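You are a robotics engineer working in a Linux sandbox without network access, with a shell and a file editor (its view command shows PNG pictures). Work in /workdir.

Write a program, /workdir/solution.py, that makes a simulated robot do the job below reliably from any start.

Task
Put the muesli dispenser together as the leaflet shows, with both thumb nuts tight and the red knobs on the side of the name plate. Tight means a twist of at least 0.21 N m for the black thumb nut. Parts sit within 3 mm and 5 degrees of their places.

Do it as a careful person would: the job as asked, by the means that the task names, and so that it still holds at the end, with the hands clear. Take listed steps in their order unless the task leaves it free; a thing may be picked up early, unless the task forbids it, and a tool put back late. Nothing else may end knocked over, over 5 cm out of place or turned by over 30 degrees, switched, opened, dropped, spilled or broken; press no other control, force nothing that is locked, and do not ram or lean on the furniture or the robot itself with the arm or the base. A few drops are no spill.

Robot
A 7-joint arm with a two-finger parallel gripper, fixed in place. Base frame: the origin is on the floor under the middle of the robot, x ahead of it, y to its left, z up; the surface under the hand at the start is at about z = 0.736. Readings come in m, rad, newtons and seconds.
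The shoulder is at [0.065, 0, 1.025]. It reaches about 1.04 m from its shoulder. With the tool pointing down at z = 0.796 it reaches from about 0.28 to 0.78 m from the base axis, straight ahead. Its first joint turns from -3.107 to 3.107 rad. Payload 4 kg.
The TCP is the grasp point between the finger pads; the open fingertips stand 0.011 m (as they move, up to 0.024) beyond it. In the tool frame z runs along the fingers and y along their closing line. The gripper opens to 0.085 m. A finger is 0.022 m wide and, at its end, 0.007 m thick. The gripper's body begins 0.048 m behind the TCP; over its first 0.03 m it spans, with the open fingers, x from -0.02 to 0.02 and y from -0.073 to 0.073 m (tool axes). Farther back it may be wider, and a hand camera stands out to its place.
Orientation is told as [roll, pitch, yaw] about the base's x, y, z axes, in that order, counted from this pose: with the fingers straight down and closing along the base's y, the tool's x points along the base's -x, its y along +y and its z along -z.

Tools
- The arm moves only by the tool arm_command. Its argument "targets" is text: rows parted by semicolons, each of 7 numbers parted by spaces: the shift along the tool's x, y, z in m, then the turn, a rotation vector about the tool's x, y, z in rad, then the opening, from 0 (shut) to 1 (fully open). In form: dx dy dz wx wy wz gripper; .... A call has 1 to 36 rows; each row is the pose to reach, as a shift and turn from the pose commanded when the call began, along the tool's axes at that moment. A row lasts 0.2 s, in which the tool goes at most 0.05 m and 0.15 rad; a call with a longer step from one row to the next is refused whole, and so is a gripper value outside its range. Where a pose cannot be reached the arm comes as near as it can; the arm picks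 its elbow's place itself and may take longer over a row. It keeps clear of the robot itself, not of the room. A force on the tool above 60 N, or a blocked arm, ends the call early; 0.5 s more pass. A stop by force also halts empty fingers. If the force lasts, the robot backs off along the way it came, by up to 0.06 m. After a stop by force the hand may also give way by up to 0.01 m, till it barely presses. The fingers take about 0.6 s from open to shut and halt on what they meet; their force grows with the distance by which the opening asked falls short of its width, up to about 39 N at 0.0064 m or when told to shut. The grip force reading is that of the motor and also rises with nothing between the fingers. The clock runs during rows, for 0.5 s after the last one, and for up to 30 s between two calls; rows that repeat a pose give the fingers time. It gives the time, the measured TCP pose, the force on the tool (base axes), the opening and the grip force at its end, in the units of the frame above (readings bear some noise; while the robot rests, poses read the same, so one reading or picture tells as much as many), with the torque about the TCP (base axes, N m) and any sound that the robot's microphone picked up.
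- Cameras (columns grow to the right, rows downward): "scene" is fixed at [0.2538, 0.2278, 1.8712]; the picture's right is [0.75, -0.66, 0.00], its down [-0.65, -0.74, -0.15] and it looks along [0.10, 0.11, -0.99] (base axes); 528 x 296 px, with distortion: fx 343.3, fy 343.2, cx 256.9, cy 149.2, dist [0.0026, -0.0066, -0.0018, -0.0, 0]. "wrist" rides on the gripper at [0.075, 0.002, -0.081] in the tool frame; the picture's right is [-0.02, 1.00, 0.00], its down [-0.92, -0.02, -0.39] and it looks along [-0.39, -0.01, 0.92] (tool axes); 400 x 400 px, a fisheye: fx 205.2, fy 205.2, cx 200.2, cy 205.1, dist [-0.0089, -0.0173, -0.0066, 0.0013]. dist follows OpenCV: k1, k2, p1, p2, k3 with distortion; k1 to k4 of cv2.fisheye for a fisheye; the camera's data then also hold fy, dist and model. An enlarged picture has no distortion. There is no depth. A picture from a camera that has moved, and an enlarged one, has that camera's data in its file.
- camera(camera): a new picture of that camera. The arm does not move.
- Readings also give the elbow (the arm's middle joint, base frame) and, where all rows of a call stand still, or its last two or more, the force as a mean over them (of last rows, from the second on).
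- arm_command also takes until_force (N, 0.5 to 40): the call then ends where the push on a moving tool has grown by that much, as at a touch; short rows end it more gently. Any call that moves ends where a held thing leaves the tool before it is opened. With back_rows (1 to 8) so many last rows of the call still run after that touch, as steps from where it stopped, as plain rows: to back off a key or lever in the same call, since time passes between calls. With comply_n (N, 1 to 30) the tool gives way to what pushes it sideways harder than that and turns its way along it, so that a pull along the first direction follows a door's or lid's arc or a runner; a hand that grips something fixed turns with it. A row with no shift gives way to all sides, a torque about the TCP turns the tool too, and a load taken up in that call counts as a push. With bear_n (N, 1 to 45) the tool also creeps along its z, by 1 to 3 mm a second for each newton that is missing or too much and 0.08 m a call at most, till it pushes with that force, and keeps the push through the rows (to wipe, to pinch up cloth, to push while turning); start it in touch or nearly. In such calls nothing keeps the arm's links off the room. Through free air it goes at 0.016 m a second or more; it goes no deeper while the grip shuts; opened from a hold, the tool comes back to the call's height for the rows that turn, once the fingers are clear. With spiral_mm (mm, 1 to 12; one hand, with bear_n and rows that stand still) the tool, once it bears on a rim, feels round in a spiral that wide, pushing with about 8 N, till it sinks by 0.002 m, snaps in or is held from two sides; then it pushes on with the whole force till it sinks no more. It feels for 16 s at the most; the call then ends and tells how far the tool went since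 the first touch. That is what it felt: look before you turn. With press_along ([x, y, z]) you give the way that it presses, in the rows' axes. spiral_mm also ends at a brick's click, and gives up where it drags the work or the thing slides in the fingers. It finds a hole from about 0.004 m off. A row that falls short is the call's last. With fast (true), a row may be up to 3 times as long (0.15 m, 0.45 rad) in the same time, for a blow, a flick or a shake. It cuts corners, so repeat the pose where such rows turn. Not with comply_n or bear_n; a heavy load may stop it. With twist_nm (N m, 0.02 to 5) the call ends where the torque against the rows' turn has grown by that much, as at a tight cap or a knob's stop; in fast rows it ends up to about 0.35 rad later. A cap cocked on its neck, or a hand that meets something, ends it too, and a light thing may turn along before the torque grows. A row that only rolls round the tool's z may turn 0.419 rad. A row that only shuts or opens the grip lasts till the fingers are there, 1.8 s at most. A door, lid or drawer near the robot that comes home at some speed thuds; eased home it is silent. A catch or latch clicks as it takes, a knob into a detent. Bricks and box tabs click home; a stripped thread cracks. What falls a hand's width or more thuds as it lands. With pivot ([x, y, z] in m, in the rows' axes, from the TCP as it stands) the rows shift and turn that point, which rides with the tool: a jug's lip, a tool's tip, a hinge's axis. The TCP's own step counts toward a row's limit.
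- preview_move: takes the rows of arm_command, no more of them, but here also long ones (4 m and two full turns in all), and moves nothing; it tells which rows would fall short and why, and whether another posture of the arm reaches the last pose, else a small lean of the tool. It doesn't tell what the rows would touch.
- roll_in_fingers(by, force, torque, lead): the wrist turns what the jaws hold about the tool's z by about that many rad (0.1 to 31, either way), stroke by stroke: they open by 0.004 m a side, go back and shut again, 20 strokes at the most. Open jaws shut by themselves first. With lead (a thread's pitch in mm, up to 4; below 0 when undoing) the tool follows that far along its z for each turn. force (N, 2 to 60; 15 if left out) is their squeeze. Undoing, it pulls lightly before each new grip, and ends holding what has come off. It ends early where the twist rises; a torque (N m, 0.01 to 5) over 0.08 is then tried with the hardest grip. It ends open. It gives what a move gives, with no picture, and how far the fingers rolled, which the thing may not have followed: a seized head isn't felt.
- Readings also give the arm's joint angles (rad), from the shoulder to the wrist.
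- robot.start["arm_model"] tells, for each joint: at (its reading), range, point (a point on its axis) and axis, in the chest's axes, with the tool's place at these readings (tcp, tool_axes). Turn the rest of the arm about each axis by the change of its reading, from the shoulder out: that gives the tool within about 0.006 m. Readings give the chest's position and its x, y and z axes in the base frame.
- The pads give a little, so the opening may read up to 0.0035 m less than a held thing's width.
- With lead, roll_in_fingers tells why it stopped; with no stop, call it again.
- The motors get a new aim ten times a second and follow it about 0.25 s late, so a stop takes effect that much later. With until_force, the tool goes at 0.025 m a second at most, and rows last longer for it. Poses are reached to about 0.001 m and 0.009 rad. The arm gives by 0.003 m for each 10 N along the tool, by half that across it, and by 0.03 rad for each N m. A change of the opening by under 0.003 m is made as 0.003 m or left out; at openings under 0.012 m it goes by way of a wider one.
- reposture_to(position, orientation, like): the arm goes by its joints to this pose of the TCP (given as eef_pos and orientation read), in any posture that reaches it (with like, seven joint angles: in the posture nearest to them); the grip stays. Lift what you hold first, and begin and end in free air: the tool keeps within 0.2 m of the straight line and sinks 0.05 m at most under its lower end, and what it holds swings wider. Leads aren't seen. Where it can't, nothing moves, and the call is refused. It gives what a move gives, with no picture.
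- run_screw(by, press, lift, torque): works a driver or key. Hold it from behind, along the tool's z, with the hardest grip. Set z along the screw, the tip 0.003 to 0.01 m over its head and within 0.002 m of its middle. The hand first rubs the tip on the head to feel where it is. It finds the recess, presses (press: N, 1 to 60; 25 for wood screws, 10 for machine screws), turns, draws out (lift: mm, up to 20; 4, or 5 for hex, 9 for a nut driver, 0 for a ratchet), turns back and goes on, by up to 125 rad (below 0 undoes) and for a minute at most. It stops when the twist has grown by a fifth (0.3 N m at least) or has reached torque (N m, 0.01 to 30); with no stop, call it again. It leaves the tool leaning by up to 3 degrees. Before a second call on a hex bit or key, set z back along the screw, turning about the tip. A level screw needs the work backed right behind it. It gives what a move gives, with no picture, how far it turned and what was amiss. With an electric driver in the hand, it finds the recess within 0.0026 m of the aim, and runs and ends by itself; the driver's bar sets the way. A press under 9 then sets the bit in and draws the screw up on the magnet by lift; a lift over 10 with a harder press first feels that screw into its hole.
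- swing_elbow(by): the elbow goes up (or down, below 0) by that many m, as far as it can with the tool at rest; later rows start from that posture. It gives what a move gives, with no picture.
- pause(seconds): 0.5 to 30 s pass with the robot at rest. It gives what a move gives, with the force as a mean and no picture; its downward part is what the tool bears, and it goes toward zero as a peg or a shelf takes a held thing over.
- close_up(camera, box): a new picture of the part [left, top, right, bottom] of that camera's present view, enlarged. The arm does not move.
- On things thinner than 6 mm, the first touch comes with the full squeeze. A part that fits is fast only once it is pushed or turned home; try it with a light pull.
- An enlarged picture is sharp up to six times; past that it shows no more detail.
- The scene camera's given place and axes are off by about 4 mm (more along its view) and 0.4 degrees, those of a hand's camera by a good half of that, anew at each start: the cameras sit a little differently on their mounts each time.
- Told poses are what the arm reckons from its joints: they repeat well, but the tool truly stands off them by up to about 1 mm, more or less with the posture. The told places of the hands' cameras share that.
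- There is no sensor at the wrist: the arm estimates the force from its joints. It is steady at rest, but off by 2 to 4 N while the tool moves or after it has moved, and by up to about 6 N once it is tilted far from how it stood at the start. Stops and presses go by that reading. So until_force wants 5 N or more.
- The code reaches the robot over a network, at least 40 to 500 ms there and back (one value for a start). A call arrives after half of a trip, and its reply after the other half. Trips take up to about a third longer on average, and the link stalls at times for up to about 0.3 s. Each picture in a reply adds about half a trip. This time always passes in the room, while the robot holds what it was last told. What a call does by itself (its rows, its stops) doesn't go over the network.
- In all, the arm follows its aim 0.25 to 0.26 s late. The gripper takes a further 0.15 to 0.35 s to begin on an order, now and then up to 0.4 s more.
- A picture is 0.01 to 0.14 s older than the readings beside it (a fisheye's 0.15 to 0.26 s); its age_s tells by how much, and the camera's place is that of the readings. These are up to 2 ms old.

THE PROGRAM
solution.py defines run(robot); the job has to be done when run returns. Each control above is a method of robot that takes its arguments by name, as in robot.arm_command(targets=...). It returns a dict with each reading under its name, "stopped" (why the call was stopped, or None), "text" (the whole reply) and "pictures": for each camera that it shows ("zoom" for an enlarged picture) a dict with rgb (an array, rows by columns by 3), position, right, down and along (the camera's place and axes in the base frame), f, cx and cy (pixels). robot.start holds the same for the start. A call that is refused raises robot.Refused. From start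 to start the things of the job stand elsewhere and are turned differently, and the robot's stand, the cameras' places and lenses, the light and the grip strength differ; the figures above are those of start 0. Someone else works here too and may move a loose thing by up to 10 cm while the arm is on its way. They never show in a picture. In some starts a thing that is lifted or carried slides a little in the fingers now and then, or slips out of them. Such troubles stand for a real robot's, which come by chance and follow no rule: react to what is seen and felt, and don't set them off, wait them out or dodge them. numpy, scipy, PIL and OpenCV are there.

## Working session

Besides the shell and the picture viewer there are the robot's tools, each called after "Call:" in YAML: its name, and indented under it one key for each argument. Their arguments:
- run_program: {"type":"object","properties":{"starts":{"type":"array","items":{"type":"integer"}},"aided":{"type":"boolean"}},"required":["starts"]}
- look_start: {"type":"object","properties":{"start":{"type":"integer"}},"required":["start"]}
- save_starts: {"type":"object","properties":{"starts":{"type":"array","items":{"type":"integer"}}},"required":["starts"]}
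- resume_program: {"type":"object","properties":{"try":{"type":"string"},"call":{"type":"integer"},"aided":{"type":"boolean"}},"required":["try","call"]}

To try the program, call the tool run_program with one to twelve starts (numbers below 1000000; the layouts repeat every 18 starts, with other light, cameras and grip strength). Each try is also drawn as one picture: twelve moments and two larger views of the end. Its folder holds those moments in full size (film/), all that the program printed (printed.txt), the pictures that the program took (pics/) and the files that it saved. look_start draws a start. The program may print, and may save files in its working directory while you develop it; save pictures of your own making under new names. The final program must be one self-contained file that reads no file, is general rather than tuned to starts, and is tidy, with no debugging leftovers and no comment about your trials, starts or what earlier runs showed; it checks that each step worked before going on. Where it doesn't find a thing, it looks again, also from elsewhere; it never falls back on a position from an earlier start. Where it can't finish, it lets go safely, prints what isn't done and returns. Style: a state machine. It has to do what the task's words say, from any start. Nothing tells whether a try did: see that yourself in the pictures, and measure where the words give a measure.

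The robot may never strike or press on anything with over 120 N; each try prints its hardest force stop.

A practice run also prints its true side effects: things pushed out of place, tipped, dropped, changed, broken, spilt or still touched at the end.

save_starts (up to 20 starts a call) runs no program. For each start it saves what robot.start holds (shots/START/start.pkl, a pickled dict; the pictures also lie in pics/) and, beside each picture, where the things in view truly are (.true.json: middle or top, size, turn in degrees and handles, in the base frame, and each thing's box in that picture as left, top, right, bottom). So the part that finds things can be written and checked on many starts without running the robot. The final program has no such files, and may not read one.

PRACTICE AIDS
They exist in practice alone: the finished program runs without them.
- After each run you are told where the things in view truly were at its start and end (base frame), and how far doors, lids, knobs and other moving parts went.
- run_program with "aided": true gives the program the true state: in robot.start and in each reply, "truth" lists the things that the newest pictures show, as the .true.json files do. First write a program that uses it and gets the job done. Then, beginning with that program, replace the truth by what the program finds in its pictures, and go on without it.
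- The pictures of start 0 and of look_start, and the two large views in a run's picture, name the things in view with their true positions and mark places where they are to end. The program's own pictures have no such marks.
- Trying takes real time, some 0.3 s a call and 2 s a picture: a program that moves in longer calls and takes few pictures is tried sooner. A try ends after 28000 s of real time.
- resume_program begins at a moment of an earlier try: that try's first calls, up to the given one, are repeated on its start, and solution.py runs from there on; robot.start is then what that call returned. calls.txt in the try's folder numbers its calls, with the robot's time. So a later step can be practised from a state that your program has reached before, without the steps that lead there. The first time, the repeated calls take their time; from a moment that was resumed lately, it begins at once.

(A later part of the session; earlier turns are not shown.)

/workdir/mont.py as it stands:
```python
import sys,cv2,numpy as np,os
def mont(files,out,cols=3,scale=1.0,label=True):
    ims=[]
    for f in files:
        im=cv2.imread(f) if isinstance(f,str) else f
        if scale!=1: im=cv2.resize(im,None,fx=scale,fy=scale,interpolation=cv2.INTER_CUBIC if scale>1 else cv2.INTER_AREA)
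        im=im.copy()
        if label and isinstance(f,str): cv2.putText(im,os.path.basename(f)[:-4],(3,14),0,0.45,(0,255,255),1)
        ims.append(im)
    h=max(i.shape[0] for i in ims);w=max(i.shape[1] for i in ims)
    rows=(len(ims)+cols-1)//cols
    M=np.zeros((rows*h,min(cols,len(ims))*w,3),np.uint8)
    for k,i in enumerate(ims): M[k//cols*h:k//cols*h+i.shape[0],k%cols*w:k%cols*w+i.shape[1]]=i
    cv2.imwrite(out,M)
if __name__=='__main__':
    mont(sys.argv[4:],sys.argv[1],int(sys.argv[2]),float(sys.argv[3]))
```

View /workdir/tmp/m.png

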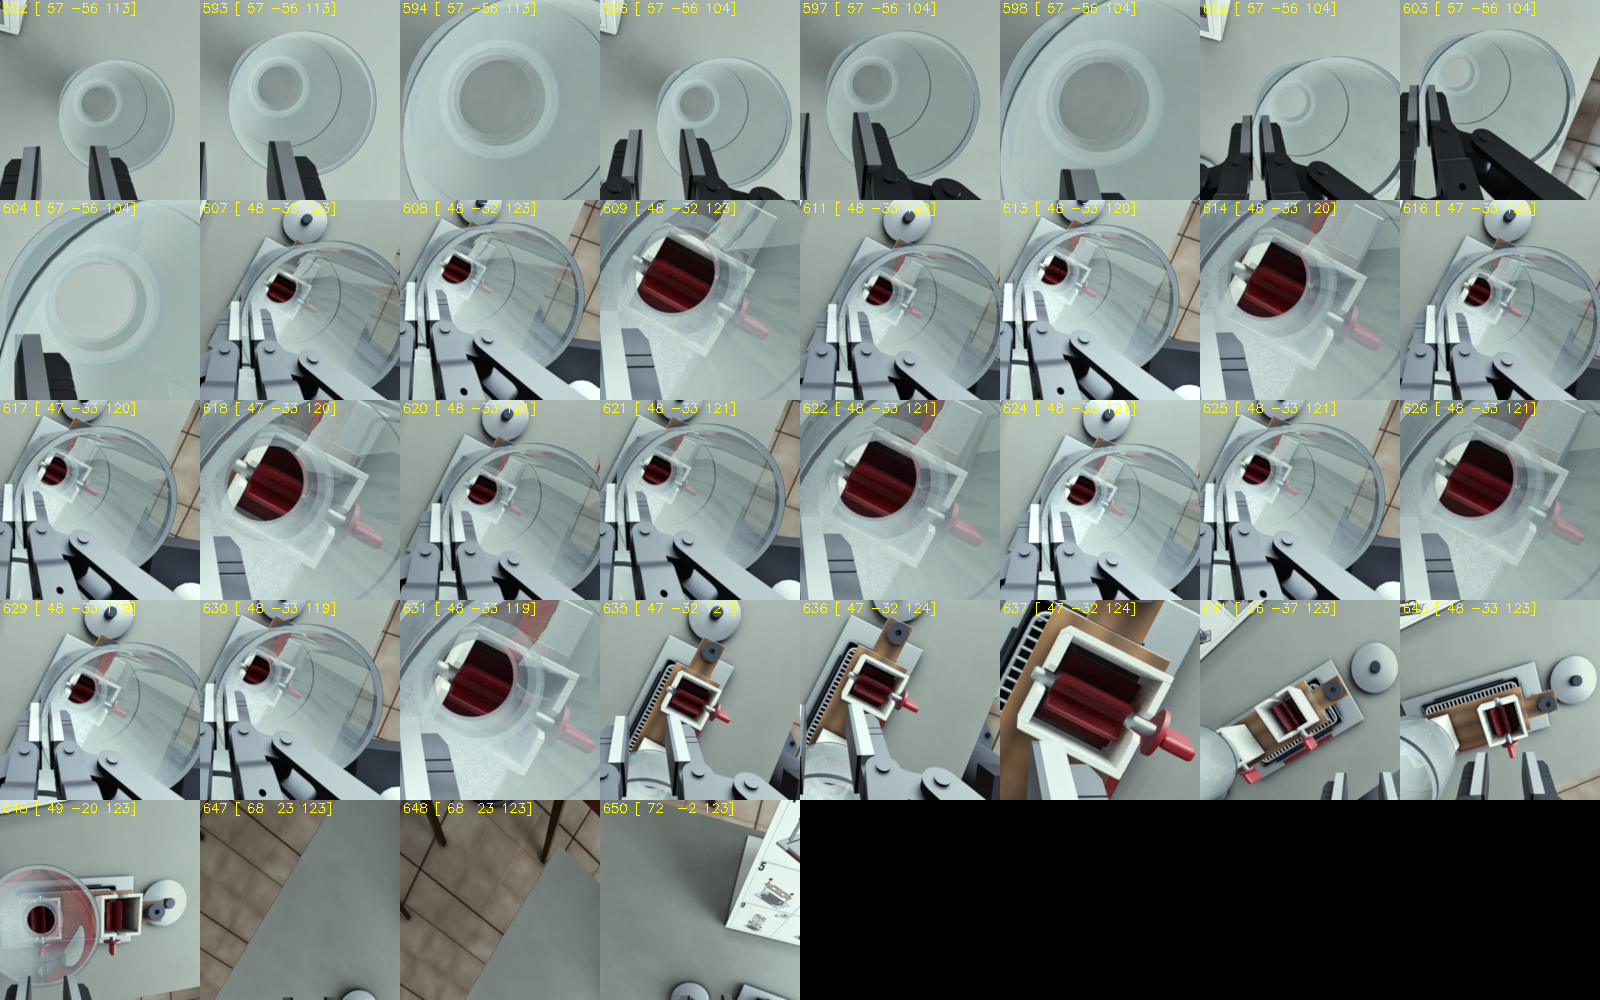

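```bash
cd /workdir && cat src/d_vision.py && grep -n "def fit_in_fingers" -A32 src/e_search.py && grep -n "def likelier" -A10 src/*.py && grep -n "def hopper" -A22 src/c_parts.py
```

```text
# -------------------------------------------------------------------- vision

class Lens:
    """One camera: its data, how it truly sits against its told place, and the colour in which it shows the table."""

    def __init__(self, name, picture):
        self.name, self.data = name, picture
        self.error, self.ground = np.eye(4), None

    def pixel(self, local):
        """Where a point in the camera's axes shows in the whole picture."""
        data, side = self.data, max(norm(local[:2]), 1e-9)
        angle = math.atan2(side, local[2])
        if data.get("model") == "fisheye":
            spread = angle * (1 + sum(k * angle ** (2 * i + 2) for i, k in enumerate(data["dist"])))
        else:
            spread = math.tan(min(angle, 1.4))
        return np.array([data["cx"], data["cy"]]) + data["f"] * spread * local[:2] / side

    def box(self, local, radius):
        """The part of the whole picture that, enlarged and straightened, shows a ball about the point."""
        angles, halves = np.arctan2(local[:2], local[2]), np.arctan2(radius, np.hypot(local[:2], local[2]))
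        low, high = np.tan(np.clip([angles - halves, angles + halves], (-1.05, -0.95), (1.05, 0.8)))
        pixels = np.array([[self.pixel(np.array([x, y, 1])) for x in (low[0], high[0])] for y in (low[1], high[1])])
        first = np.array([pixels[:, 0, 0].max(), pixels[0, :, 1].max()])
        last = np.array([pixels[:, 1, 0].min(), pixels[1, :, 1].min()])
        middle, half = (first + last) / 2, np.maximum((last - first) / 2, 10)
        box = np.clip(np.concatenate([middle - half, middle + half]), 0, np.tile(self.data["rgb"].shape[1::-1], 2))
        return [int(value) for value in box.round()]


def told_pose(picture):
    axes = np.array([picture["right"], picture["down"], picture["along"]], float).T
    left, _, right = np.linalg.svd(axes)
    return frame(picture["position"], left @ right)


class View:
    """An enlarged picture, with the hand as it stood then."""

    def __init__(self, picture, lens, hand):
        self.lens, self.hand, self.told = lens, hand, told_pose(picture)
        self.focal, self.middle = picture["f"], np.array([picture["cx"], picture["cy"]])
        self.image = cv2.GaussianBlur(picture["rgb"].astype(np.float32), (0, 0), 0.7)
        self.limits = np.array(self.image.shape[1::-1])

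    @property
    def pose(self):
        return self.told @ self.lens.error

    def project(self, points):
        local = carry(inverse(self.pose), points)
        depth = np.maximum(local[..., 2], 1e-4)
        return self.focal * local[..., :2] / depth[..., None] + self.middle, depth

    def rays(self, pixels):
        return unit(level((pixels - self.middle) / self.focal, 1)) @ self.pose[:3, :3].T

    def shows(self, pixels, margin=3):
        return ((pixels > margin) & (pixels < self.limits - 1 - margin)).all(-1)

    def colours(self, pixels):
        return cv2.remap(self.image, pixels.astype(np.float32), None, cv2.INTER_LINEAR,
                         borderMode=cv2.BORDER_REPLICATE)

    def first_hits(self, pixels, bodies):
        eye, rays = self.pose[:3, 3], self.rays(pixels)
        depth, paint = np.full(len(rays), 9.0), np.full(len(rays), PLAIN)
        for body in bodies:
            offset = body.centre - eye
            if (offset @ offset - (rays @ offset) ** 2 < body.reach ** 2).any():
                body.first_hits(eye, rays, depth, paint)
        return depth, paint


class Outline:
    """The edge points of a body that a view should show, and the contrast expected across each."""

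    def __init__(self, view, body, others):
        self.view, self.body = view, body
        shape, eye = body.shape, view.pose[:3, 3]
        points, directions = body.skin(), shape.directions @ body.pose[:3, :3].T
        radii = (shape.radii * body.size * MM)[:, None]
        side = np.cross(directions, points - eye)
        sine = np.clip(radii / np.maximum(np.linalg.norm(side, axis=1, keepdims=True), 1e-6), -1, 1)
        points = points + radii * (unit(side) * np.sqrt(1 - sine ** 2) + np.cross(directions, unit(side)) * sine)
        pixels, depth = view.project(points)
        run = (view.project(points + directions * 1e-4)[0] - pixels) * (depth / view.focal / 1e-4)[:, None]
        index = np.flatnonzero(view.shows(pixels) & (np.linalg.norm(run, axis=1) > 0.2))
        points, pixels, depth = points[index], pixels[index], depth[index]
        normals = unit(run[index][:, ::-1] * (1, -1))
        step = normals * np.maximum(0.8, 0.45 * MM * view.focal / depth)[:, None]
        distance = np.linalg.norm(points - eye, axis=1)

        def both_sides(bodies, times=1):
            found = view.first_hits(np.vstack([pixels - times * step, pixels + times * step]), bodies)
            return found[0].reshape(2, -1), found[1].reshape(2, -1)

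        own, own_paint = both_sides([body])
        rest, rest_paint = both_sides(others)
        paint = np.where(own < rest, own_paint, rest_paint)
        slack = 4 * MM + np.sqrt(2 * np.abs(radii[index, 0]) * np.linalg.norm(step, axis=1) * depth / view.focal)
        behind = own.max(0) > distance + slack
        painted = (own_paint[0] != own_paint[1]) & (np.abs(own - distance).min(0) < slack)
        covered = np.minimum(rest, both_sides([view.hand], 5)[0]).min(0) < distance - slack
        drawn = shape.always[index] & ((own.min(0) > distance - slack) | body.seen_through(eye, points))
        keep = (behind & (own.min(0) < distance + slack) | painted | drawn) & ~covered
        keep &= drawn | (paint != DARK).any(0)
        dark, red = (paint == DARK).astype(int) - (paint == WHITE), (paint == RED).astype(int)
        self.index = index[keep]
        self.local, self.normals = body.local(points[keep]), normals[keep]
        self.lighter = np.sign(dark[0] - dark[1])[keep]
        self.redder = np.where(self.lighter == 0, (red[1] - red[0])[keep], 0)
        self.outward = np.zeros(len(self.local), int)
        if shape.glossy:
            plain = [(both_sides(others, times)[1] == PLAIN).all(0) for times in (5, 10, 15, 20)]
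            self.outward = self.lighter * np.all(plain, 0)[keep]
        self.found = self.strength = None

    def __len__(self):
        return len(self.local)

    def contrasts(self, span):
        """How much of the expected contrast there is at each pixel step across each edge point."""
        pixels = self.view.project(self.body.point(self.local))[0]
        across = pixels[:, None] + self.normals[:, None] * np.arange(-span - 1, span + 2)[:, None]
        run = (self.normals[:, ::-1] * (1, -1))[:, None]
        colours = sum(self.view.colours(across + run * k) for k in (-2.4, -1.2, 0, 1.2, 2.4)) / 5
        light = cv2.blur(colours.mean(2), (15, 1), borderType=cv2.BORDER_REPLICATE)[:, 1:-1] + 25
        change = (colours[:, 2:] - colours[:, :-2]) / light[..., None]
        contrast = np.sqrt(change.mean(2) ** 2 + 3 * change.var(2))
        redness = change[..., 0] - change[..., 1:].mean(2)
        contrast = np.where(self.redder[:, None] != 0, 1.5 * self.redder[:, None] * redness, contrast)
        lighter = (self.lighter - self.outward)[:, None]
        contrast = np.where(lighter != 0, lighter * change[..., 0], contrast)
        return pixels, contrast * self.view.shows(across[:, 1:-1], 1)

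    def match(self, distance):
        """Note the strongest picture edges within that distance of each edge point."""
        scale = self.view.focal / np.median(self.view.project(self.body.point(self.local))[1])
        band = int(np.clip(9 * MM * scale, 4, 20)) if self.outward.any() else 0
        span = int(np.clip(distance * scale, 4, 40)) + band
        pixels, contrast = self.contrasts(span)
        left, mid, right = contrast[:, :-2], contrast[:, 1:-1], contrast[:, 2:]
        peaks = np.where((mid >= left) & (mid > right) & (mid > 0.035), mid, 0)
        for side in SIDES if band else ():
            # A glossy thing is full of glints; the last strong edge before the plain ground is its rim.
            rows = peaks[self.outward == side, ::side]
            beyond = np.max([np.roll(rows, -k, 1) for k in range(1, band + 1)], 0)
            rows = rows * (beyond < rows / 2) * (rows > rows.max(1, keepdims=True) / 2)
            rows[:, -band:] = 0
            peaks[self.outward == side, ::side] = rows
        fine = np.clip((left - right) / (2 * np.minimum(left - 2 * mid + right, -1e-6)), -0.5, 0.5)
        best = np.argsort(-peaks, axis=1)[:, :4]
        peaks = np.take_along_axis(peaks, best, 1)
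        self.strength = peaks / (peaks + 0.12) * np.sqrt(peaks / (peaks[:, :1] + 1e-9))
        self.found = (pixels * self.normals).sum(1)[:, None] + best + np.take_along_axis(fine, best, 1) - span + 1

    def misses(self, blur):
        """For each point: pixels to its edge, the trust in that edge, and pixels gained per shift."""
        view = self.view
        points = self.body.point(self.local)
        pixels, depth = view.project(points)
        gaps = self.found - (pixels * self.normals).sum(1)[:, None]
        spread = np.maximum(blur * view.focal / depth, 0.7)
        trust = self.strength * np.exp(-0.5 * (gaps / spread[:, None]) ** 2)
        best = trust.argmax(1)[:, None]
        trust = np.take_along_axis(trust, best, 1)[:, 0]
        slope = np.column_stack([self.normals * view.focal, -((pixels - view.middle) * self.normals).sum(1)])
        slope = slope / depth[:, None] @ view.pose[:3, :3].T
        return points, np.take_along_axis(gaps, best, 1)[:, 0], trust, spread, slope


def twist_columns(pose, points, slope):
    """Pixels gained per shift and turn of a frame, in its own axes."""
    return np.hstack([slope @ pose[:3, :3], np.cross(points - pose[:3, 3], slope) @ pose[:3, :3]])


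def twisted(pose, twist):
    return pose @ frame(twist[:3], turn(twist[3:6]))


def narrowing(widest, finest):
    """Search distances for the rounds of a fit."""
    return np.geomspace(widest, finest, 2 + int(math.log(widest / finest) / 0.42))


def outlines_of(body, views, others, distance):
    outlines = [outline for outline in (Outline(view, body, others) for view in views) if len(outline) > 3]
    for outline in outlines:
        outline.match(distance)
    return outlines


class Fit:
    """A body drawn onto the edges in some views, and the share of its outline that was found there.

    The body may shift along and turn about the axes of a frame, and grow, by about the seven freedoms.
    """

    def __init__(self, body, views, others, about, freedom, widest=4 * MM, finest=0.0):
        self.body = body = body.at(body.pose)
        finest = max(finest, body.shape.blur * MM)
        self.share, self.trust, self.count = 0.0, 0.0, 0
        rider, moved = inverse(about) @ body.pose, np.zeros(7)
        stiffness = np.diag(np.maximum(freedom, 1e-7) ** -2.0)
        for distance in narrowing(widest, finest):
            outlines = outlines_of(body, views, others, distance)
            # Points on one edge err together, so many of them tell little more than a few.
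            weight = 40 / (40 + sum(map(len, outlines))) * distance / finest
            for _ in range(3 if outlines else 0):
                normal, pull, trusts = stiffness.copy(), -stiffness @ moved, []
                for outline in outlines:
                    points, gaps, trust, spread, slope = outline.misses(distance * 0.4)
                    growth = ((points - body.position) * slope).sum(1) / body.size
                    columns = np.column_stack([twist_columns(about, points, slope), growth])
                    weighted = columns.T * (weight * trust / spread ** 2)
                    normal, pull = normal + weighted @ columns, pull + weighted @ gaps
                    trusts.extend(trust)
                step = np.linalg.solve(normal, pull)
                about, moved = twisted(about, step), moved + step
                body.pose, body.size = about @ rider, body.size + step[6]
                self.share, self.count = float(np.mean(np.array(trusts) > 0.12)), len(trusts)
                self.trust = float(np.mean(trusts))


def best_seen(fits):
    return max(fits, key=lambda fit: fit.share + fit.trust)


def likelier(expected, other, margin=0.1):
    """The expected fit, unless the other one is clearly better seen."""
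    margin *= 2 if other.body.shape.glossy else 1
    return other if other.share > expected.share + margin and other.trust > 1.03 * expected.trust else expected


def slides(held, pinch):
    """Small moves that a pinched part may have made: down, swung between the pads, or sagged across them."""
    step = min(5 * MM / np.linalg.norm(held.corners() - pinch[:3, 3], axis=1).max(), 7 * DEG)
    axes = (X, Y) if KINDS[held.kind].sags else (Y,)
    turns = [frame(rotation=turn(axis * step * times)) for axis in axes for times in (1, -1, 3, -3)]
    return [frame(-UP * drop * MM) for drop in (3.5, 7, 10.5, 14)] + [pinch @ by @ inverse(pinch) for by in turns]


def fit_in_fingers(held, pinch, freedom, views, others):
    """A fit of a held part near to how it was gripped, or else where it has slid to; and whether it has."""
    widest, glares = max(4 * MM, 0.07 * held.reach), KINDS[held.kind].glares
    fit = first = Fit(held, views, others, pinch, freedom, widest)
    if glares:
        # Glare hides true edges and adds false ones, so it takes more to show that such a part has moved.
        fit = first = likelier(Fit(held, views, others, pinch, np.array(freedom) / 3, widest), fit)
    for _ in range(3):
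        if fit.share > (0.58 if glares else 0.82):
            break
        tries = [Fit(held.at(by @ held.pose), views, others, pinch, freedom, widest) for by in slides(held, pinch)]
        slid = best_seen(tries + [Fit(held, views, others, pinch, 3 * np.array(freedom), 2 * widest)])
        if likelier(fit, slid, 0.06) is fit:
            break
        fit, held = slid, slid.body
    return fit, fit is not first


def calibrate(lens, bodies, views, others):
    """Find how the camera sits, and the common size and table height of bodies seen from several sides."""
    first_view = 8 + 3 * len(bodies)
    freedom = np.concatenate([[3 * MM] * 3, [0.005] * 3, [0.05, 0.01], [0.01, 0.01, 0.1] * len(bodies),
                              ([0.35 * MM] * 3 + [0.001] * 3) * len(views)])
    moved = np.zeros(len(freedom))
    moved[:6] = *lens.error[:3, 3], *turn_vector(lens.error[:3, :3])
    for distance in narrowing(12 * MM, 0.7 * MM):
        outlines = [outline for body in bodies for outline in
                    outlines_of(body, views, [b for b in bodies + others if b is not body], distance)]
        for _ in range(4):
            normal, pull = np.diag(freedom ** -2), -moved / freedom ** 2
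            for outline in outlines:
                body, view = outline.body, outline.view
                points, gaps, trust, spread, slope = outline.misses(distance * 0.4)
                camera = -twist_columns(view.pose, points, slope)
                own = twist_columns(frame(body.position), points, slope)
                growth = ((points - body.position) * slope).sum(1) / body.size
                columns = np.column_stack([camera, growth, own[:, [2, 0, 1, 5]], camera])
                index = np.r_[0:8, 8 + 3 * bodies.index(body) + np.arange(3),
                              first_view + 6 * views.index(view) + np.arange(6)]
                weighted = columns.T * (0.5 * trust / spread ** 2)
                normal[np.ix_(index, index)] += weighted @ columns
                pull[index] += weighted @ gaps
            step = np.linalg.solve(normal, pull)
            moved += step
            lens.error = twisted(lens.error, step)
            for body, (x, y, yaw) in zip(bodies, step[8:first_view].reshape(-1, 3)):
                body.pose = frame(body.position + (x, y, step[7]), turn(UP * yaw) @ body.pose[:3, :3])
                body.size += step[6]
            for view, twist in zip(views, step[first_view:].reshape(-1, 6)):
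                view.told = twisted(view.told, twist)
```

```bash
cd /workdir && cat dev/lib.py | head -70 && cat src/b_shape.py
```

```text
import glob,pickle,sys,time,os
os.environ.setdefault('OPENBLAS_NUM_THREADS','1')
sys.path.insert(0,'/workdir')
from mont import mont
for f in sorted(glob.glob('/workdir/src/*.py')): exec(compile(open(f).read(),f,'exec'))
np.set_printoptions(suppress=True,precision=3,linewidth=200)
def overlay(v,bodies,others=(),k=1.5,dist=0.001):
    im=cv2.resize(v.image[:,:,::-1].astype('u1'),None,fx=k,fy=k,interpolation=cv2.INTER_CUBIC)
    for b in bodies:
        ol=Outline(v,b,[o for o in list(bodies)+list(others) if o is not b])
        if len(ol):
            ol.match(dist); P,g,t,sp,_=ol.misses(dist*0.4)
            for u,tt in zip(v.project(P)[0],t): cv2.circle(im,tuple(int(x) for x in ((u+0.5)*k-0.5)*8),8,(0,200,0) if tt>0.12 else (255,0,255),-1,cv2.LINE_AA,3)
    return im
def truth_body(t,size=None,z0=None):
    k=t['name'].split()[-1]; L=dict(base=310,pan=220,grate=208,deck=306,chute=58,wheel=41,hopper=100,lid=104,nut=28,leaflet=455)[k]
    b=Body(k,SHAPES[k],upright([*t['centre'][:2],z0 or t['foot_top_z'][0]],t['yaw']*DEG),size or t['size'][0]/L/MM)
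    if k=='wheel': b.pose=b.seat((0,13,18.3))
    return b
class Rec:
    def __init__(s,name):
        d=pickle.load(open(f'/workdir/runs/{name}/rec.pkl','rb')); s.rec=d['rec']; s.pics=d['pics']; s.d=d
        s.lens=Lens('wrist',{}); s.lens.error=s.rec[-1]['error']; s.lens.ground=np.median([np.median(v.image[::8,::8],(0,1)) for v in s.views('survey')],0)
    def view(s,c):
        p=s.pics[c]; v=View(dict(p,rgb=cv2.imdecode(p['png'],1)),s.lens if p['cam']=='wrist' else Lens('scene',{}),hand_at(p['tool'],p['width'])); v.call=c; return v
    def views(s,state,k=0):
        i=[j for j,r in enumerate(s.rec) if r['state']==state][k]; hi=s.rec[i+1]['call'] if i+1<len(s.rec) else 1e9
        return [s.view(c) for c in s.pics if s.rec[i]['call']<c<=hi]
    def at(s,state,k=0): return [r for r in s.rec if r['state']==state][k]
def B(t): return t and Body(t[0],SHAPES[t[0]],t[1],t[2])

# -------------------------------------------------------------------- shapes

PLAIN, DARK, WHITE, RED, HAND = range(5)


def circle(radius, sides=48):
    angles = np.arange(sides) * 2 * math.pi / sides
    return radius * np.stack([np.cos(angles), np.sin(angles)], 1)


def oblong(half_x, half_y, corner=0.0):
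    """Outline of a rectangle, anticlockwise, its corners rounded or not."""
    points = []
    for k, (sx, sy) in enumerate(((1, 1), (-1, 1), (-1, -1), (1, -1))):
        for angle in (k + np.linspace(0, 1, 4 if corner else 1)) * math.pi / 2:
            points.append((sx * (half_x - corner) + corner * math.cos(angle),
                           sy * (half_y - corner) + corner * math.sin(angle)))
    return np.array(points)


def level(outline, z):
    return np.column_stack([outline, np.full(len(outline), float(z))])


def along_line(corners, spacing, closed=False):
    """Evenly spaced points on a polyline, and its direction at each."""
    corners = np.asarray(corners, float)
    if closed:
        corners = np.vstack([corners, corners[:1]])
    steps = np.diff(corners, axis=0)
    ends = np.cumsum(np.linalg.norm(steps, axis=1))
    count = max(1, int(ends[-1] / spacing + 0.537))
    at = (np.arange(count) + 0.5) * ends[-1] / count
    piece = np.searchsorted(ends, at)
    directions = unit(steps[piece])
    return corners[piece + 1] - directions * (ends[piece] - at)[:, None], directions


class Shape:
    """A thing's form in mm: convex solids, and points on the edges that a camera may see, to within the blur.

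    A hollow one has round openings (radius, height); its inner edges show where one can look through them all.
    """

    def __init__(self, spacing, blur=0.75, glossy=False, openings=((0, 0),)):
        self.spacing, self.blur, self.glossy, self.openings = spacing, blur, glossy, openings
        self.solids = []
        self.points = np.zeros((0, 3))
        self.directions = np.zeros((0, 3))
        self.radii = np.zeros(0)
        self.always = np.zeros(0, bool)
        self.corners, self.centre, self.reach = np.zeros((0, 3)), np.zeros(3), 0.0

    def edge(self, corners, closed=False, radius=0.0, always=False, spacing=None):
        """A sharp edge, or both sides of a rod. With always, it shows also where it is no outline."""
        points, directions = along_line(corners, spacing or self.spacing, closed)
        for side in (radius, -radius) if radius else (0.0,):
            self.points = np.vstack([self.points, points])
            self.directions = np.vstack([self.directions, directions])
            self.radii = np.append(self.radii, np.full(len(points), side))
            self.always = np.append(self.always, np.full(len(points), always))

    def solid(self, corners, paint):
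        planes = np.unique(ConvexHull(corners).equations.round(4), axis=0)
        centre = (corners.min(0) + corners.max(0)) / 2
        self.solids.append((planes, paint, centre, np.linalg.norm(corners - centre, axis=1).max(), corners))
        self.corners = np.vstack([solid[4] for solid in self.solids])
        self.centre = (self.corners.min(0) + self.corners.max(0)) / 2
        self.reach = np.linalg.norm(self.corners - self.centre, axis=1).max()

    def prism(self, foot, top, paint=PLAIN, place=np.eye(4), ribs=True, spacing=None):
        foot, top = carry(place, foot), carry(place, top)
        self.solid(np.vstack([foot, top]), paint)
        self.edge(foot, closed=True, spacing=spacing)
        self.edge(top, closed=True, spacing=spacing)
        for rib in zip(foot, top) if ribs else ():
            self.edge(rib, spacing=spacing)

    def block(self, x, y, z, paint=PLAIN, place=np.eye(4), rounding=0.0):
        low, high = np.sort([x, y, z]).T + np.array([[rounding], [-rounding]])
        outline = oblong(*(high - low)[:2] / 2) + (high + low)[:2] / 2
        foot, top = level(outline, low[2]), level(outline, high[2])
        if not rounding:
            self.prism(foot, top, paint, place)
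            return
        ball = rounding * unit(np.mgrid[-1:2, -1:2, -1:2].reshape(3, -1).T)
        self.solid(carry(place, (np.vstack([foot, top])[:, None] + ball).reshape(-1, 3)), paint)
        for k in range(4):
            for rod in ((foot[k - 1], foot[k]), (top[k - 1], top[k]), (foot[k], top[k])):
                self.edge(carry(place, rod), radius=rounding)

    def drum(self, radius, z, paint=PLAIN, place=np.eye(4), top_radius=None, spacing=None):
        sides = 72 if radius > 30 else 36
        foot, top = level(circle(radius, sides), z[0]), level(circle(top_radius or radius, sides), z[1])
        self.prism(foot, top, paint, place, ribs=False, spacing=spacing)
        if top_radius is None:
            self.edge(carry(place, [(0, 0, z[0]), (0, 0, z[1])]), radius=radius, spacing=spacing)


class Body:
    """A shape at a place and in a size."""

    def __init__(self, kind, shape, pose, size=1.0):
        self.kind, self.shape, self.pose, self.size = kind, shape, pose, size

    def at(self, pose):
        return Body(self.kind, self.shape, pose, self.size)

    def point(self, local):
        return carry(self.pose, np.asarray(local, float) * self.size * MM)

    def local(self, points):
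        return carry(inverse(self.pose), points) / (self.size * MM)

    def seat(self, local, yaw=0.0):
        """The pose at a point of the body, turned about the body's z."""
        return self.pose @ upright(np.asarray(local, float) * self.size * MM, yaw)

    @property
    def position(self):
        return self.pose[:3, 3]

    @property
    def centre(self):
        return self.point(self.shape.centre)

    @property
    def reach(self):
        return self.shape.reach * self.size * MM

    @property
    def bottom(self):
        return self.corners()[:, 2].min()

    def is_like(self, other):
        distance, angle = misfit(self.kind, self.pose, other.pose)
        return self.kind == other.kind and distance < 6 * MM and angle < 10 * DEG

    def first_hits(self, eye, rays, depth, paint):
        """Lower depth, and set paint, where the unit rays from the eye meet this body first."""
        origin, rays = self.local(eye), rays @ self.pose[:3, :3]
        for planes, colour, centre, reach, _ in self.shape.solids:
            offset = centre - origin
            near = np.flatnonzero(offset @ offset - (rays @ offset) ** 2 < reach ** 2)
            if not near.size:
                continue
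            slope = rays[near] @ planes[:, :3].T + 1e-12
            cut = -(planes[:, :3] @ origin + planes[:, 3]) / slope * self.size * MM
            enter = np.where(slope < 0, cut, -np.inf).max(1)
            hit = (enter > 0) & (enter < np.where(slope > 0, cut, np.inf).min(1)) & (enter < depth[near])
            depth[near[hit]], paint[near[hit]] = enter[hit], colour

    def seen_through(self, eye, points):
        eye = self.local(eye)
        rays = self.local(points) - eye
        slopes = rays[:, :2] / (rays[:, 2:] + 1e-9)
        return np.all([np.linalg.norm(eye[:2] + slopes * (height - eye[2]), axis=1) < radius
                       for radius, height in self.shape.openings], 0)

    def distance_to(self, points, limit):
        """A lower bound on the distance from the points, no more than the limit."""
        scale = self.size * MM
        points, least = self.local(points), limit / scale
        points = points[np.linalg.norm(points - self.shape.centre, axis=1) < self.shape.reach + least]
        for planes, _, _, _, corners in self.shape.solids if len(points) else ():
            outside = np.maximum(np.maximum(corners.min(0) - points, points - corners.max(0)), 0)
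            rough = np.linalg.norm(outside, axis=1)
            near = rough <= max(least, 0)
            if near.any():
                depth = (points[near] @ planes[:, :3].T + planes[:, 3]).max(1)
                least = min(least, np.where(depth > 0, np.maximum(depth, rough[near]), depth).min())
        return least * scale

    def skin(self):
        return self.point(self.shape.points)

    def corners(self):
        return self.point(self.shape.corners)

    def joined(self, other):
        """One body made of this one and another that sits on it."""
        shape, added = copy.deepcopy(self.shape), other.shape
        for _, paint, _, _, corners in added.solids:
            shape.solid(self.local(other.point(corners)), paint)
        shape.points = np.vstack([shape.points, self.local(other.skin())])
        shape.directions = np.vstack([shape.directions, added.directions @ other.pose[:3, :3].T @ self.pose[:3, :3]])
        shape.radii, shape.always = np.append(shape.radii, added.radii), np.append(shape.always, added.always)
        return Body(self.kind, shape, self.pose, self.size)


def clearance(body, others, limit=0.02):
    """How near a body comes to any of the others, up to the limit."""
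    least, skin = limit, body.skin()
    for other in others:
        if norm(other.centre - body.centre) < other.reach + body.reach + least:
            least = other.distance_to(skin, least)
            if least < 0:
                break
            least = body.distance_to(other.skin()[::2], least)
    return least
```

```bash
cd /workdir && grep -n "HOPPER\|CHUTE" src/c_parts.py | head -30; grep -n "hopper" -A16 src/c_parts.py | head -50; cat src/f_arm.py | sed -n 1,204p
```

```text
10:CHUTE_SHOULDER, CHUTE_AXLE, CHUTE_TOP = 28.0, 54.0, 90.0
12:HOPPER_FLANGE, HOPPER_TOP = 10.0, 136.0
90:    floor = CHUTE_SHOULDER + 4
92:    shape.block((-23, 23), (-23, 23), (16, CHUTE_SHOULDER))
93:    shape.block((-29, 29), (-29, 29), (CHUTE_SHOULDER, floor))
94:    cheek = [(4.5, floor), (25, floor), (25, CHUTE_TOP), (7.4, CHUTE_TOP), (4.5, CHUTE_TOP - 5)]
96:        shape.block((side * 25, side * 29), (-29, 29), (floor, CHUTE_TOP))
97:        shape.block((-4.5, 4.5), (side * 25, side * 29), (floor, CHUTE_AXLE - 4))
116:    shape = Shape(4, openings=((19.9, 0), (20.2, 13), (46, HOPPER_TOP)))
117:    shape.drum(23.6, (0, HOPPER_FLANGE), top_radius=24.4)
118:    shape.drum(31.1, (HOPPER_FLANGE, 14))
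120:    shape.drum(50, (52, HOPPER_TOP - 0.3))
122:    shape.drum(50.35, (128.9, HOPPER_TOP - 0.35), DARK)
123:    for radius, z, spacing in ((19.8, 0, 1.5), (20.1, 13, 1.5), (47, HOPPER_TOP, 5)):
115:def hopper_shape():
116-    shape = Shape(4, openings=((19.9, 0), (20.2, 13), (46, HOPPER_TOP)))
117-    shape.drum(23.6, (0, HOPPER_FLANGE), top_radius=24.4)
118-    shape.drum(31.1, (HOPPER_FLANGE, 14))
119-    shape.drum(26, (14, 51), top_radius=49.6)
120-    shape.drum(50, (52, HOPPER_TOP - 0.3))
121-    shape.drum(50.35, (51.3, 54.2), DARK)
122-    shape.drum(50.35, (128.9, HOPPER_TOP - 0.35), DARK)
123-    for radius, z, spacing in ((19.8, 0, 1.5), (20.1, 13, 1.5), (47, HOPPER_TOP, 5)):
124-        shape.edge(level(circle(radius, 72), z), closed=True, always=True, spacing=spacing)
125-    return shape
126-
127-
128-def lid_shape():
129-    shape = Shape(3)
130-    shape.drum(43.5, (0, LID_BRIM), top_radius=46, spacing=6)
131-    shape.drum(52.1, (LID_BRIM, 11))
--
148:          "nut": nut_shape(), "chute": chute_shape(), "wheel": wheel_shape(), "hopper": hopper_shape(),
149-          "lid": lid_shape(), "leaflet": leaflet_shape()}
150-
151-
152-# ------------------------------------------------------------ the hand's form
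153-
154-FULL_OPENING = 0.0853
155-HAND_SHAPES = {}
156-
157-
158-def fingertip(opening):
159-    """How far the fingertips stand beyond the TCP: the linkage carries them out as it shuts."""
160-    return math.sqrt(0.0575 ** 2 - (0.037 - (FULL_OPENING - opening) / 2) ** 2) - 0.033
161-
162-
163-def hand_shape(opening):
164-    """Fingers, linkage, body, wrist and the boxes of the cameras, about the TCP."""

# ----------------------------------------------------------------------- arm

SHOULDER = np.array([0.06, 0.0, 1.025])
UPPER_ARM, FOREARM, HAND_LENGTH = 0.4208, 0.3143, 0.3095
STRETCH = 0.727
ROW_SHIFT, ROW_TURN, ROW_TIME, MOST_ROWS = 0.046, 0.138, 0.2, 36


def bearing_of(point):
    """Bearing and distance of a point from the first joint's axis."""
    offset = point - SHOULDER
    return math.atan2(offset[1], offset[0]), norm(offset[:2])


def polar_of(pose):
    """A tool pose as bearing, radius, height, lean (two numbers) and spin, about the first joint."""
    bearing, radius = bearing_of(pose[:3, 3])
    axes = turn(-UP * bearing) @ pose[:3, :3]
    lean = shortest_turn(-UP, axes[:, 2])
    axes = turn(-lean) @ axes
    return np.array([bearing, radius, pose[2, 3], lean[0], lean[1], math.atan2(axes[1, 0], axes[0, 0])])


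def pose_of(polar):
    bearing, radius, height, lean_x, lean_y, spin = polar
    position = (SHOULDER[0] + radius * math.cos(bearing), radius * math.sin(bearing), height)
    return frame(position, turn(UP * bearing) @ turn([lean_x, lean_y, 0]) @ turn(UP * spin) @ np.diag([1.0, -1, -1]))


def wrist_of(pose):
    return pose[:3, 3] - HAND_LENGTH * pose[:3, 2]


def joints_for(pose):
    """The joint angles for a tool pose with the elbow on top, or None out of reach."""
    wrist = wrist_of(pose) - SHOULDER
    span = norm(wrist)
    if not 0.26 < span < STRETCH:
        return None
    bend = math.acos((span ** 2 - UPPER_ARM ** 2 - FOREARM ** 2) / (2 * UPPER_ARM * FOREARM))
    rise = math.acos(wrist[2] / span) - math.asin(FOREARM * math.sin(bend) / span)
    bearing = math.atan2(wrist[1], wrist[0])
    hand = (turn(UP * bearing) @ turn([0, rise + bend, 0])).T @ pose[:3, :3] @ np.diag([-1.0, -1, 1])
    flip = 1 if hand[0, 2] > -0.1 * abs(hand[1, 2]) else -1
    return np.array([bearing, rise, 0.0, bend, -math.atan2(flip * hand[1, 2], flip * hand[0, 2]),
                     flip * math.acos(np.clip(hand[2, 2], -1, 1)), -math.atan2(flip * hand[2, 1], -flip * hand[2, 0])])


def strain(pose):
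    """A cost that grows toward the ends of the joints' ranges and for a straight wrist; infinite beyond the ends."""
    joints = joints_for(pose)
    if joints is None or joints[1] < 0.05 or abs(joints[5]) >= 2.0 or abs(joints[6]) > 2.85:
        return math.inf
    if abs(polar_of(pose)[5] - joints[6]) > 1.7:
        return math.inf
    straight = np.clip(0.5 - joints[5], 0, 0.4) * (1 + abs(joints[4]))
    return max(0, 0.6 - joints[3]) + max(0, abs(joints[6]) - 2.4) + 2 * max(0, joints[5] - 1.85) + straight


def within_reach(pose):
    """The pose, drawn in or out and leaned as far as it takes to reach it with the upper arm ahead."""
    polar = polar_of(pose)
    for _ in range(150):
        joints = joints_for(pose_of(polar))
        if joints is None:
            polar[1] -= math.copysign(0.003, norm(wrist_of(pose_of(polar)) - SHOULDER) - 0.5)
        elif joints[5] >= 2.0:
            polar[4] -= 0.01
        elif joints[1] < 0.05:
            polar[1] += 0.003
        else:
            break
    return pose_of(polar)


def arm_spheres(pose):
    """Points along the upper arm and the forearm."""
    joints = joints_for(pose)
    wrist = wrist_of(pose)
    if joints is None:
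        return np.linspace(SHOULDER, wrist, 16)
    elbow = SHOULDER + UPPER_ARM * turn(UP * joints[0]) @ turn([0, joints[1], 0]) @ UP
    return np.vstack([np.linspace(SHOULDER, elbow, 8)[3:], np.linspace(elbow, wrist, 9)])


def paced(path, pace):
    """One pose a row along a finely given path, at that share of top speed, eased at both ends."""
    gaps = [gap_between(a, b) for a, b in zip(path, path[1:])]
    clock = np.cumsum([0] + [max(shift / ROW_SHIFT, angle / ROW_TURN, 1e-9) for shift, angle in gaps]) / pace
    count = math.ceil(clock[-1]) + (2 if clock[-1] * pace > 0.2 else 0)
    speeds = np.minimum(np.minimum(np.arange(count), np.arange(count)[::-1]) + 1, 3)
    poses = []
    for moment in np.cumsum(speeds) / speeds.sum() * clock[-1]:
        k = int(np.clip(np.searchsorted(clock, moment), 1, len(path) - 1))
        poses.append(blend(path[k - 1], path[k], (moment - clock[k - 1]) / (clock[k] - clock[k - 1])))
    return poses


class Arm:
    """Moves the tool to poses in the base frame, and takes pictures."""

    def __init__(self, robot):
        self.robot = robot
        self.note(robot.pause(seconds=0.5))
        self.asked, self.blocked = 1.0, False
        self.lenses = {name: Lens(name, robot.camera(camera=name)["pictures"][name]) for name in ("wrist", "scene")}
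        self.mount = inverse(self.pose) @ told_pose(self.lenses["wrist"].data)
        self.mount_readings = 1

    def note(self, reply):
        axes = Rotation.from_euler("xyz", reply["orientation"]).as_matrix() @ np.diag([-1.0, 1, -1])
        self.pose, self.give = frame(reply["eef_pos"], axes), np.eye(4)
        self.opening = reply["gripper_width"]
        self.joints = np.array(reply["joint angles"])
        return reply["stopped"]

    @property
    def hand(self):
        return hand_at(self.pose, self.opening)

    @property
    def twisted(self):
        """Whether the arm is far from the posture that the plans count on."""
        _, rise, upper_roll, _, fore_roll, wrist, _ = self.joints
        return self.blocked or rise < -0.1 or not -1.2 < upper_roll < 0.9 or abs(fore_roll) > 1.8 and wrist < 0

    @property
    def eye(self):
        """The wrist camera's pose in the tool's frame."""
        return self.mount @ self.lenses["wrist"].error

    def follow(self, poses, touching=False, **options):
        """Run the poses as rows. Gives why the arm stopped early, or None.

        Rows count from the pose last ordered, from which a tool that touches something may stand off.
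        """
        while poses:
            rows, ordered = [np.zeros(6)], self.pose @ self.give
            for step in inverse(ordered) @ np.array(poses[:MOST_ROWS]):
                row = np.concatenate([step[:3, 3], turn_vector(step[:3, :3])])
                if norm(row[:3] - rows[-1][:3]) > 1.06 * ROW_SHIFT or norm(row[3:] - rows[-1][3:]) > 1.06 * ROW_TURN:
                    break
                rows.append(row)
            if len(rows) == 1:
                poses = paced([ordered, poses[0]], 0.5) + poses[1:]
                continue
            last, poses = poses[len(rows) - 2], poses[len(rows) - 1:]
            stopped = self.send(rows[1:], last if touching else None, **options)
            if stopped:
                return stopped
            distance, angle = gap_between(self.pose, last)
            if distance > 12 * MM or angle > 4 * DEG:
                self.blocked = True
                return "the arm fell short"
        return None

    def send(self, rows, ordered, **options):
        targets = "; ".join(" ".join(f"{value:.5f}" for value in (*row, self.asked)) for row in rows)
        stopped = self.note(self.robot.arm_command(targets=targets, **options))
        if ordered is not None and not stopped and gap_between(self.pose, ordered)[0] < 0.01:
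            self.give = inverse(self.pose) @ ordered
        return stopped

    def line(self, goal, speed=0.12, rest=1, **options):
        return self.follow(paced([self.pose, goal], speed * ROW_TIME / ROW_SHIFT) + [goal] * rest, **options)

    def reposture(self, goal):
        """Go to the pose by the joints, ending with the elbow on top."""
        angles = Rotation.from_matrix(goal[:3, :3] @ np.diag([-1.0, 1, -1])).as_euler("xyz")
        try:
            self.note(self.robot.reposture_to(position=goal[:3, 3].tolist(), orientation=angles.tolist(),
                                              like=joints_for(goal).tolist()))
        except self.robot.Refused:
            return False
        self.blocked = False
        return True

    def raise_elbow(self):
        if abs(self.joints[2]) > 0.8 and self.joints[5] > 0.4:
            self.note(self.robot.swing_elbow(by=0.3))

    def grip(self, opening):
        self.asked = float(np.clip(opening / FULL_OPENING, 0, 1))
        self.send([np.zeros(6)] * 3, self.pose @ self.give)

    def look(self, point, radius, camera="wrist"):
        """An enlarged picture of a ball about the point, or None if the camera can't show it."""
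        lens = self.lenses[camera]
        eye = self.pose @ self.eye if camera == "wrist" else told_pose(lens.data) @ lens.error
        local = carry(inverse(eye), point)
        if local[2] < 0.45 * norm(local):
            return None
        try:
            picture = self.robot.close_up(camera=camera, box=lens.box(local, radius))["pictures"]["zoom"]
        except self.robot.Refused:
            return None
        if camera == "wrist":
            # The camera's axes are told more finely than the tool's, so they give the tool's pose.
            self.mount_readings += 1
            if self.mount_readings < 16:
                self.mount = blend(self.mount, inverse(self.pose) @ told_pose(picture), 1 / self.mount_readings)
            self.pose = told_pose(picture) @ inverse(self.mount)
        return View(picture, lens, self.hand)
```

Call:
save_starts:
  starts: [301]

```text
shots/301: start.pkl, pics/000_scene.true.json, pics/000_wrist.true.json
```

```bash
cd /workdir && cat runs/032_start301/pics/607_zoom.json | tr -d ' \n' | cut -c1-600; echo; cat dev/hook.py; ls runs | grep -c start; ls runs | cut -c1-3 | uniq -c | tail -12; df -h /workdir | tail -1
```

```text
{"position":[0.4756,-0.3232,1.2318],"right":[-0.9925,-0.1021,-0.0674],"down":[-0.1061,0.9926,0.0591],"along":[0.0608,0.0658,-0.996],"f":386.6,"cx":89.9,"cy":171.3,"age_s":0.222}


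# ================= development hooks (not part of the final program)
import pickle, time, traceback
np.set_printoptions(suppress=True, precision=1, linewidth=200)
_log = open('log.txt', 'w')
_S = dict(calls=0, truth={}, n=0, job=None, state='', rec=[], pics={}, known={}, inhand=None)
MOST_CALLS = 1500
MOST_TROUBLES = 14
class _Stop(BaseException): pass
def L(*a): print(*a, file=_log); _log.flush()
def _watch(truth):
    job = _S['job']
    for t in truth:
        k = t['name'].split()[-1]; c = np.array(t['centre']); _S['truth'].setdefault(k, []).append((_S['calls'], t))
        known = _S['known'].setdefault(k, [])
        if job and job.load and job.load.kind == k and norm(job.held().centre - c) < 0.25 and all(norm(c - o) > 0.004 for o in known): continue
        if all(norm(c - o) > 0.004 for o in known):
            if job and job.grips and _S['state'] not in ('release', 'check', 'set_down', 'inspect'): L('## NEWPLACE', k, c * 1e3, 'yaw', t['yaw'], 'tilt', t['tilt'], 'call', _S['calls'])
            known.append(c)
class _R:
    def __init__(s, r): s.r = r; s.Refused = r.Refused; s.start = r.start
    def __getattr__(s, k):
        f = getattr(s.r, k)
        def g(**kw):
            _S['calls'] += 1
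            if _S['calls'] > MOST_CALLS: raise _Stop()
            try: r = f(**kw)
            except s.r.Refused as e:
                L('   REFUSED', k, e); raise
            _watch(r.get('truth') or [])
            if 'eef_pos' in r:
                opts = {a: b for a, b in kw.items() if a not in ('targets', 'like', 'position', 'orientation')}
                extra = {a: b for a, b in r.items() if not a.startswith('stopped') and a not in ('time', 'eef_pos', 'orientation', 'wrist_force', 'mean force', 'torque', 'gripper_width', 'gripper_force', 'joint angles', 'elbow', 'stopped', 'text', 'pictures', 'truth', "joints allow a turn about the tool's z of", 'chest position', 'chest axes')}
                q = r['joint angles']
                L('   c%d t%.0f %s' % (_S['calls'], r['time'], k[:4]), *opts.values(), np.array(r['eef_pos']) * 1e3, 'F', np.array(r['wrist_force']).round(), 'Tz %.2f' % r['torque'][2], 'w%.1f g%.0f' % (r['gripper_width'] * 1e3, r['gripper_force']), 'q3567', np.array([q[2], q[4], q[5], q[6]]), 'STOP ' + str(r['stopped'])[8:90] if r['stopped'] else '', 'EXTRA ' + str(extra)[:200] if extra else '')
            return r
        return g
def _overlay(v, b, others):
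    im = np.ascontiguousarray(v.image[:, :, ::-1].astype('u1'))
    ol = Outline(v, b, others)
    if len(ol):
        ol.match(0.001); P, g, t, sp, _ = ol.misses(0.0004)
        for u, tt in zip(v.project(P)[0], t): cv2.circle(im, tuple(int(x) for x in u * 8), 6, (0, 200, 0) if tt > 0.12 else (255, 0, 255), -1, cv2.LINE_AA, 3)
    return im
def _true(b):
    c = [(n, t) for n, t in _S['truth'].get(b.kind, [])[-12:] if n >= _S['calls'] - 3]
    if not c: return ''
    mid = b.point(SHAPES[b.kind].centre)
    t = min(c[::-1], key=lambda e: norm(mid - e[1]['centre']) > 0.02)[1]
    return 'true %s tilt %s/%.1f yaw %.1f' % (((mid - t['centre']) * 1e3).round(1), t['tilt'], lean_of(b.pose) / DEG, wrap(yaw_of(b.pose) / DEG - t['yaw'], 360 / KINDS[b.kind].copies))
_view_init = View.__init__
def _vi(s, picture, lens, hand):
    _view_init(s, picture, lens, hand); s.call = _S['calls']
    if lens.name != 'above':
        _S['pics'][s.call] = dict({k: v for k, v in picture.items() if k != 'rgb'}, png=cv2.imencode('.png', picture['rgb'])[1], tool=hand.pose, width=_S['job'].arm.opening, cam=lens.name, truth=[t for v in _S['truth'].values() for n, t in v[-6:] if n >= _S['calls'] - 3])
View.__init__ = _vi
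_fit_init = Fit.__init__
def _fi(s, body, views, others, *a, **k):
    _fit_init(s, body, views, others, *a, **k); s._views, s._others, s._from, s._free = list(views), others, body.pose, tuple(a[1])
Fit.__init__ = _fi
def _show(tag, s):
    d = inverse(s._from) @ s.body.pose
    L('  %s%d %s %.2f/%d moved' % (tag, _S['n'], s.body.kind, s.share, s.count), d[:3, 3] * 1e3, turn_vector(d[:3, :3]) / DEG, _true(s.body), {LOOSE: 'LOOSE'}.get(s._free, ''))
    if s._views: cv2.imwrite('f%03d.jpg' % _S['n'], np.hstack([_overlay(v, s.body, s._others) for v in s._views[-3:]]), [1, 88])
    _S['n'] += 1
def _wrap(name):
    f = getattr(Job, name)
    def g(s, *a):
        fit = f(s, *a); _show(name, fit); return fit
    setattr(Job, name, g)
for _n in ('fit_stand', 'fit_part', 'fit_load', 'fit_seated'): _wrap(_n)
_find = Job.find
def _fd(s, kind, chart):
    t0 = time.process_time(); found = _find(s, kind, chart)
    for fit in found:
        L('  found', kind, fit.body.centre * 1e3, 'lean %.0f share %.2f cpu %.0f' % (lean_of(fit.body.pose) / DEG, fit.share, time.process_time() - t0))
        if s.attempts: _show('find', fit)
    return found
Job.find = _fd
_measure = Job.measure
def _me(s):
    g = s.gripped; h = _measure(s); off = inverse(s.aim()) @ s.held().pose
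    L('  OFF', off[:3, 3] * 1e3, turn_vector(off[:3, :3]) / DEG, 'SLID' if s.gripped is not g else ''); return h
Job.measure = _me
def _b(b): return b and (b.kind, b.pose, b.size)
def _enter(s, state):
    state = state.__get__(s)
    _S['job'] = s; _S['state'] = state.__name__; r = s.room
    L('== %s [%s] call %d cpu %.0f' % (state.__name__, s.steps[0].name if s.steps else '', _S['calls'], time.process_time()))
    _S['rec'].append(dict(state=state.__name__, call=_S['calls'], left=len(s.steps), table=r.table, stand=_b(r.stand), leaflet=_b(r.leaflet), loose=[_b(b) for b in r.loose], load=_b(s.load), gripped=s.gripped, pinch=s.errand and s.grip.pinch, built=dict(s.built), drawn=dict(s.drawn), error=s.arm.lenses['wrist'].error, mount=s.arm.mount, focus=s.focus, ground=s.arm.lenses["wrist"].ground, top=r.known_top))
    if state.__name__ == 'approach': L('  grip', s.part.kind, 'cost %.2f w %.1f' % (s.grip.cost, s.grip.width * 1e3), 'polar %s' % (polar_of(s.part.pose @ s.grip.pose) / (DEG, MM, MM, DEG, DEG, DEG)).round(), 'ASIDE' if s.errand.spot is not None else '')
    name = s.steps and s.step.name
    if state.__name__ == 'accept':
        off = inverse(s.seat()) @ s.wanted()[0].pose; L('  ACCEPT', name, off[:3, 3] * 1e3, 'askew %.1f' % (misfit(s.step.kind, s.wanted()[0].pose, s.seat())[1] / DEG), 'drift %.1f' % (norm(s.drift(s.wanted()[0].pose)) / MM))
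    try: return state()
    except Exception as e:
        L('!! TROUBLE', state.__name__, name, e); _S['troubles'] = _S.get('troubles', 0) + 1
        if _S['troubles'] >= MOST_TROUBLES: s.attempts = 99
        raise
def _state(name):
    f = getattr(Job, name)
    setattr(Job, name, functools.wraps(f)(lambda s: _enter(s, f)))
for _n in 'unfold survey find_base find_leaflet calibrate look_about review find_parts choose plan approach grasp lift set_down bring align insert retry start_thread tighten release check inspect accept recover finish'.split(): _state(_n)
_run = run
def run(robot):
    t0 = time.time(); _watch(robot.start.get('truth') or [])
    try: _run(_R(robot))
    except (Exception, _Stop): L(traceback.format_exc()); print(traceback.format_exc()[-300:])
    L('END real %.0f' % (time.time() - t0))
    pickle.dump(dict(rec=_S['rec'], pics=_S['pics'], truth=_S['truth']), open('rec.pkl', 'wb'))
209
      2 021
     12 022
     12 023
     12 024
     12 025
     12 026
      4 027
     12 028
     10 029
     12 030
     12 031
     12 032
/dev/vda        252G   23G   59G  28% /
```

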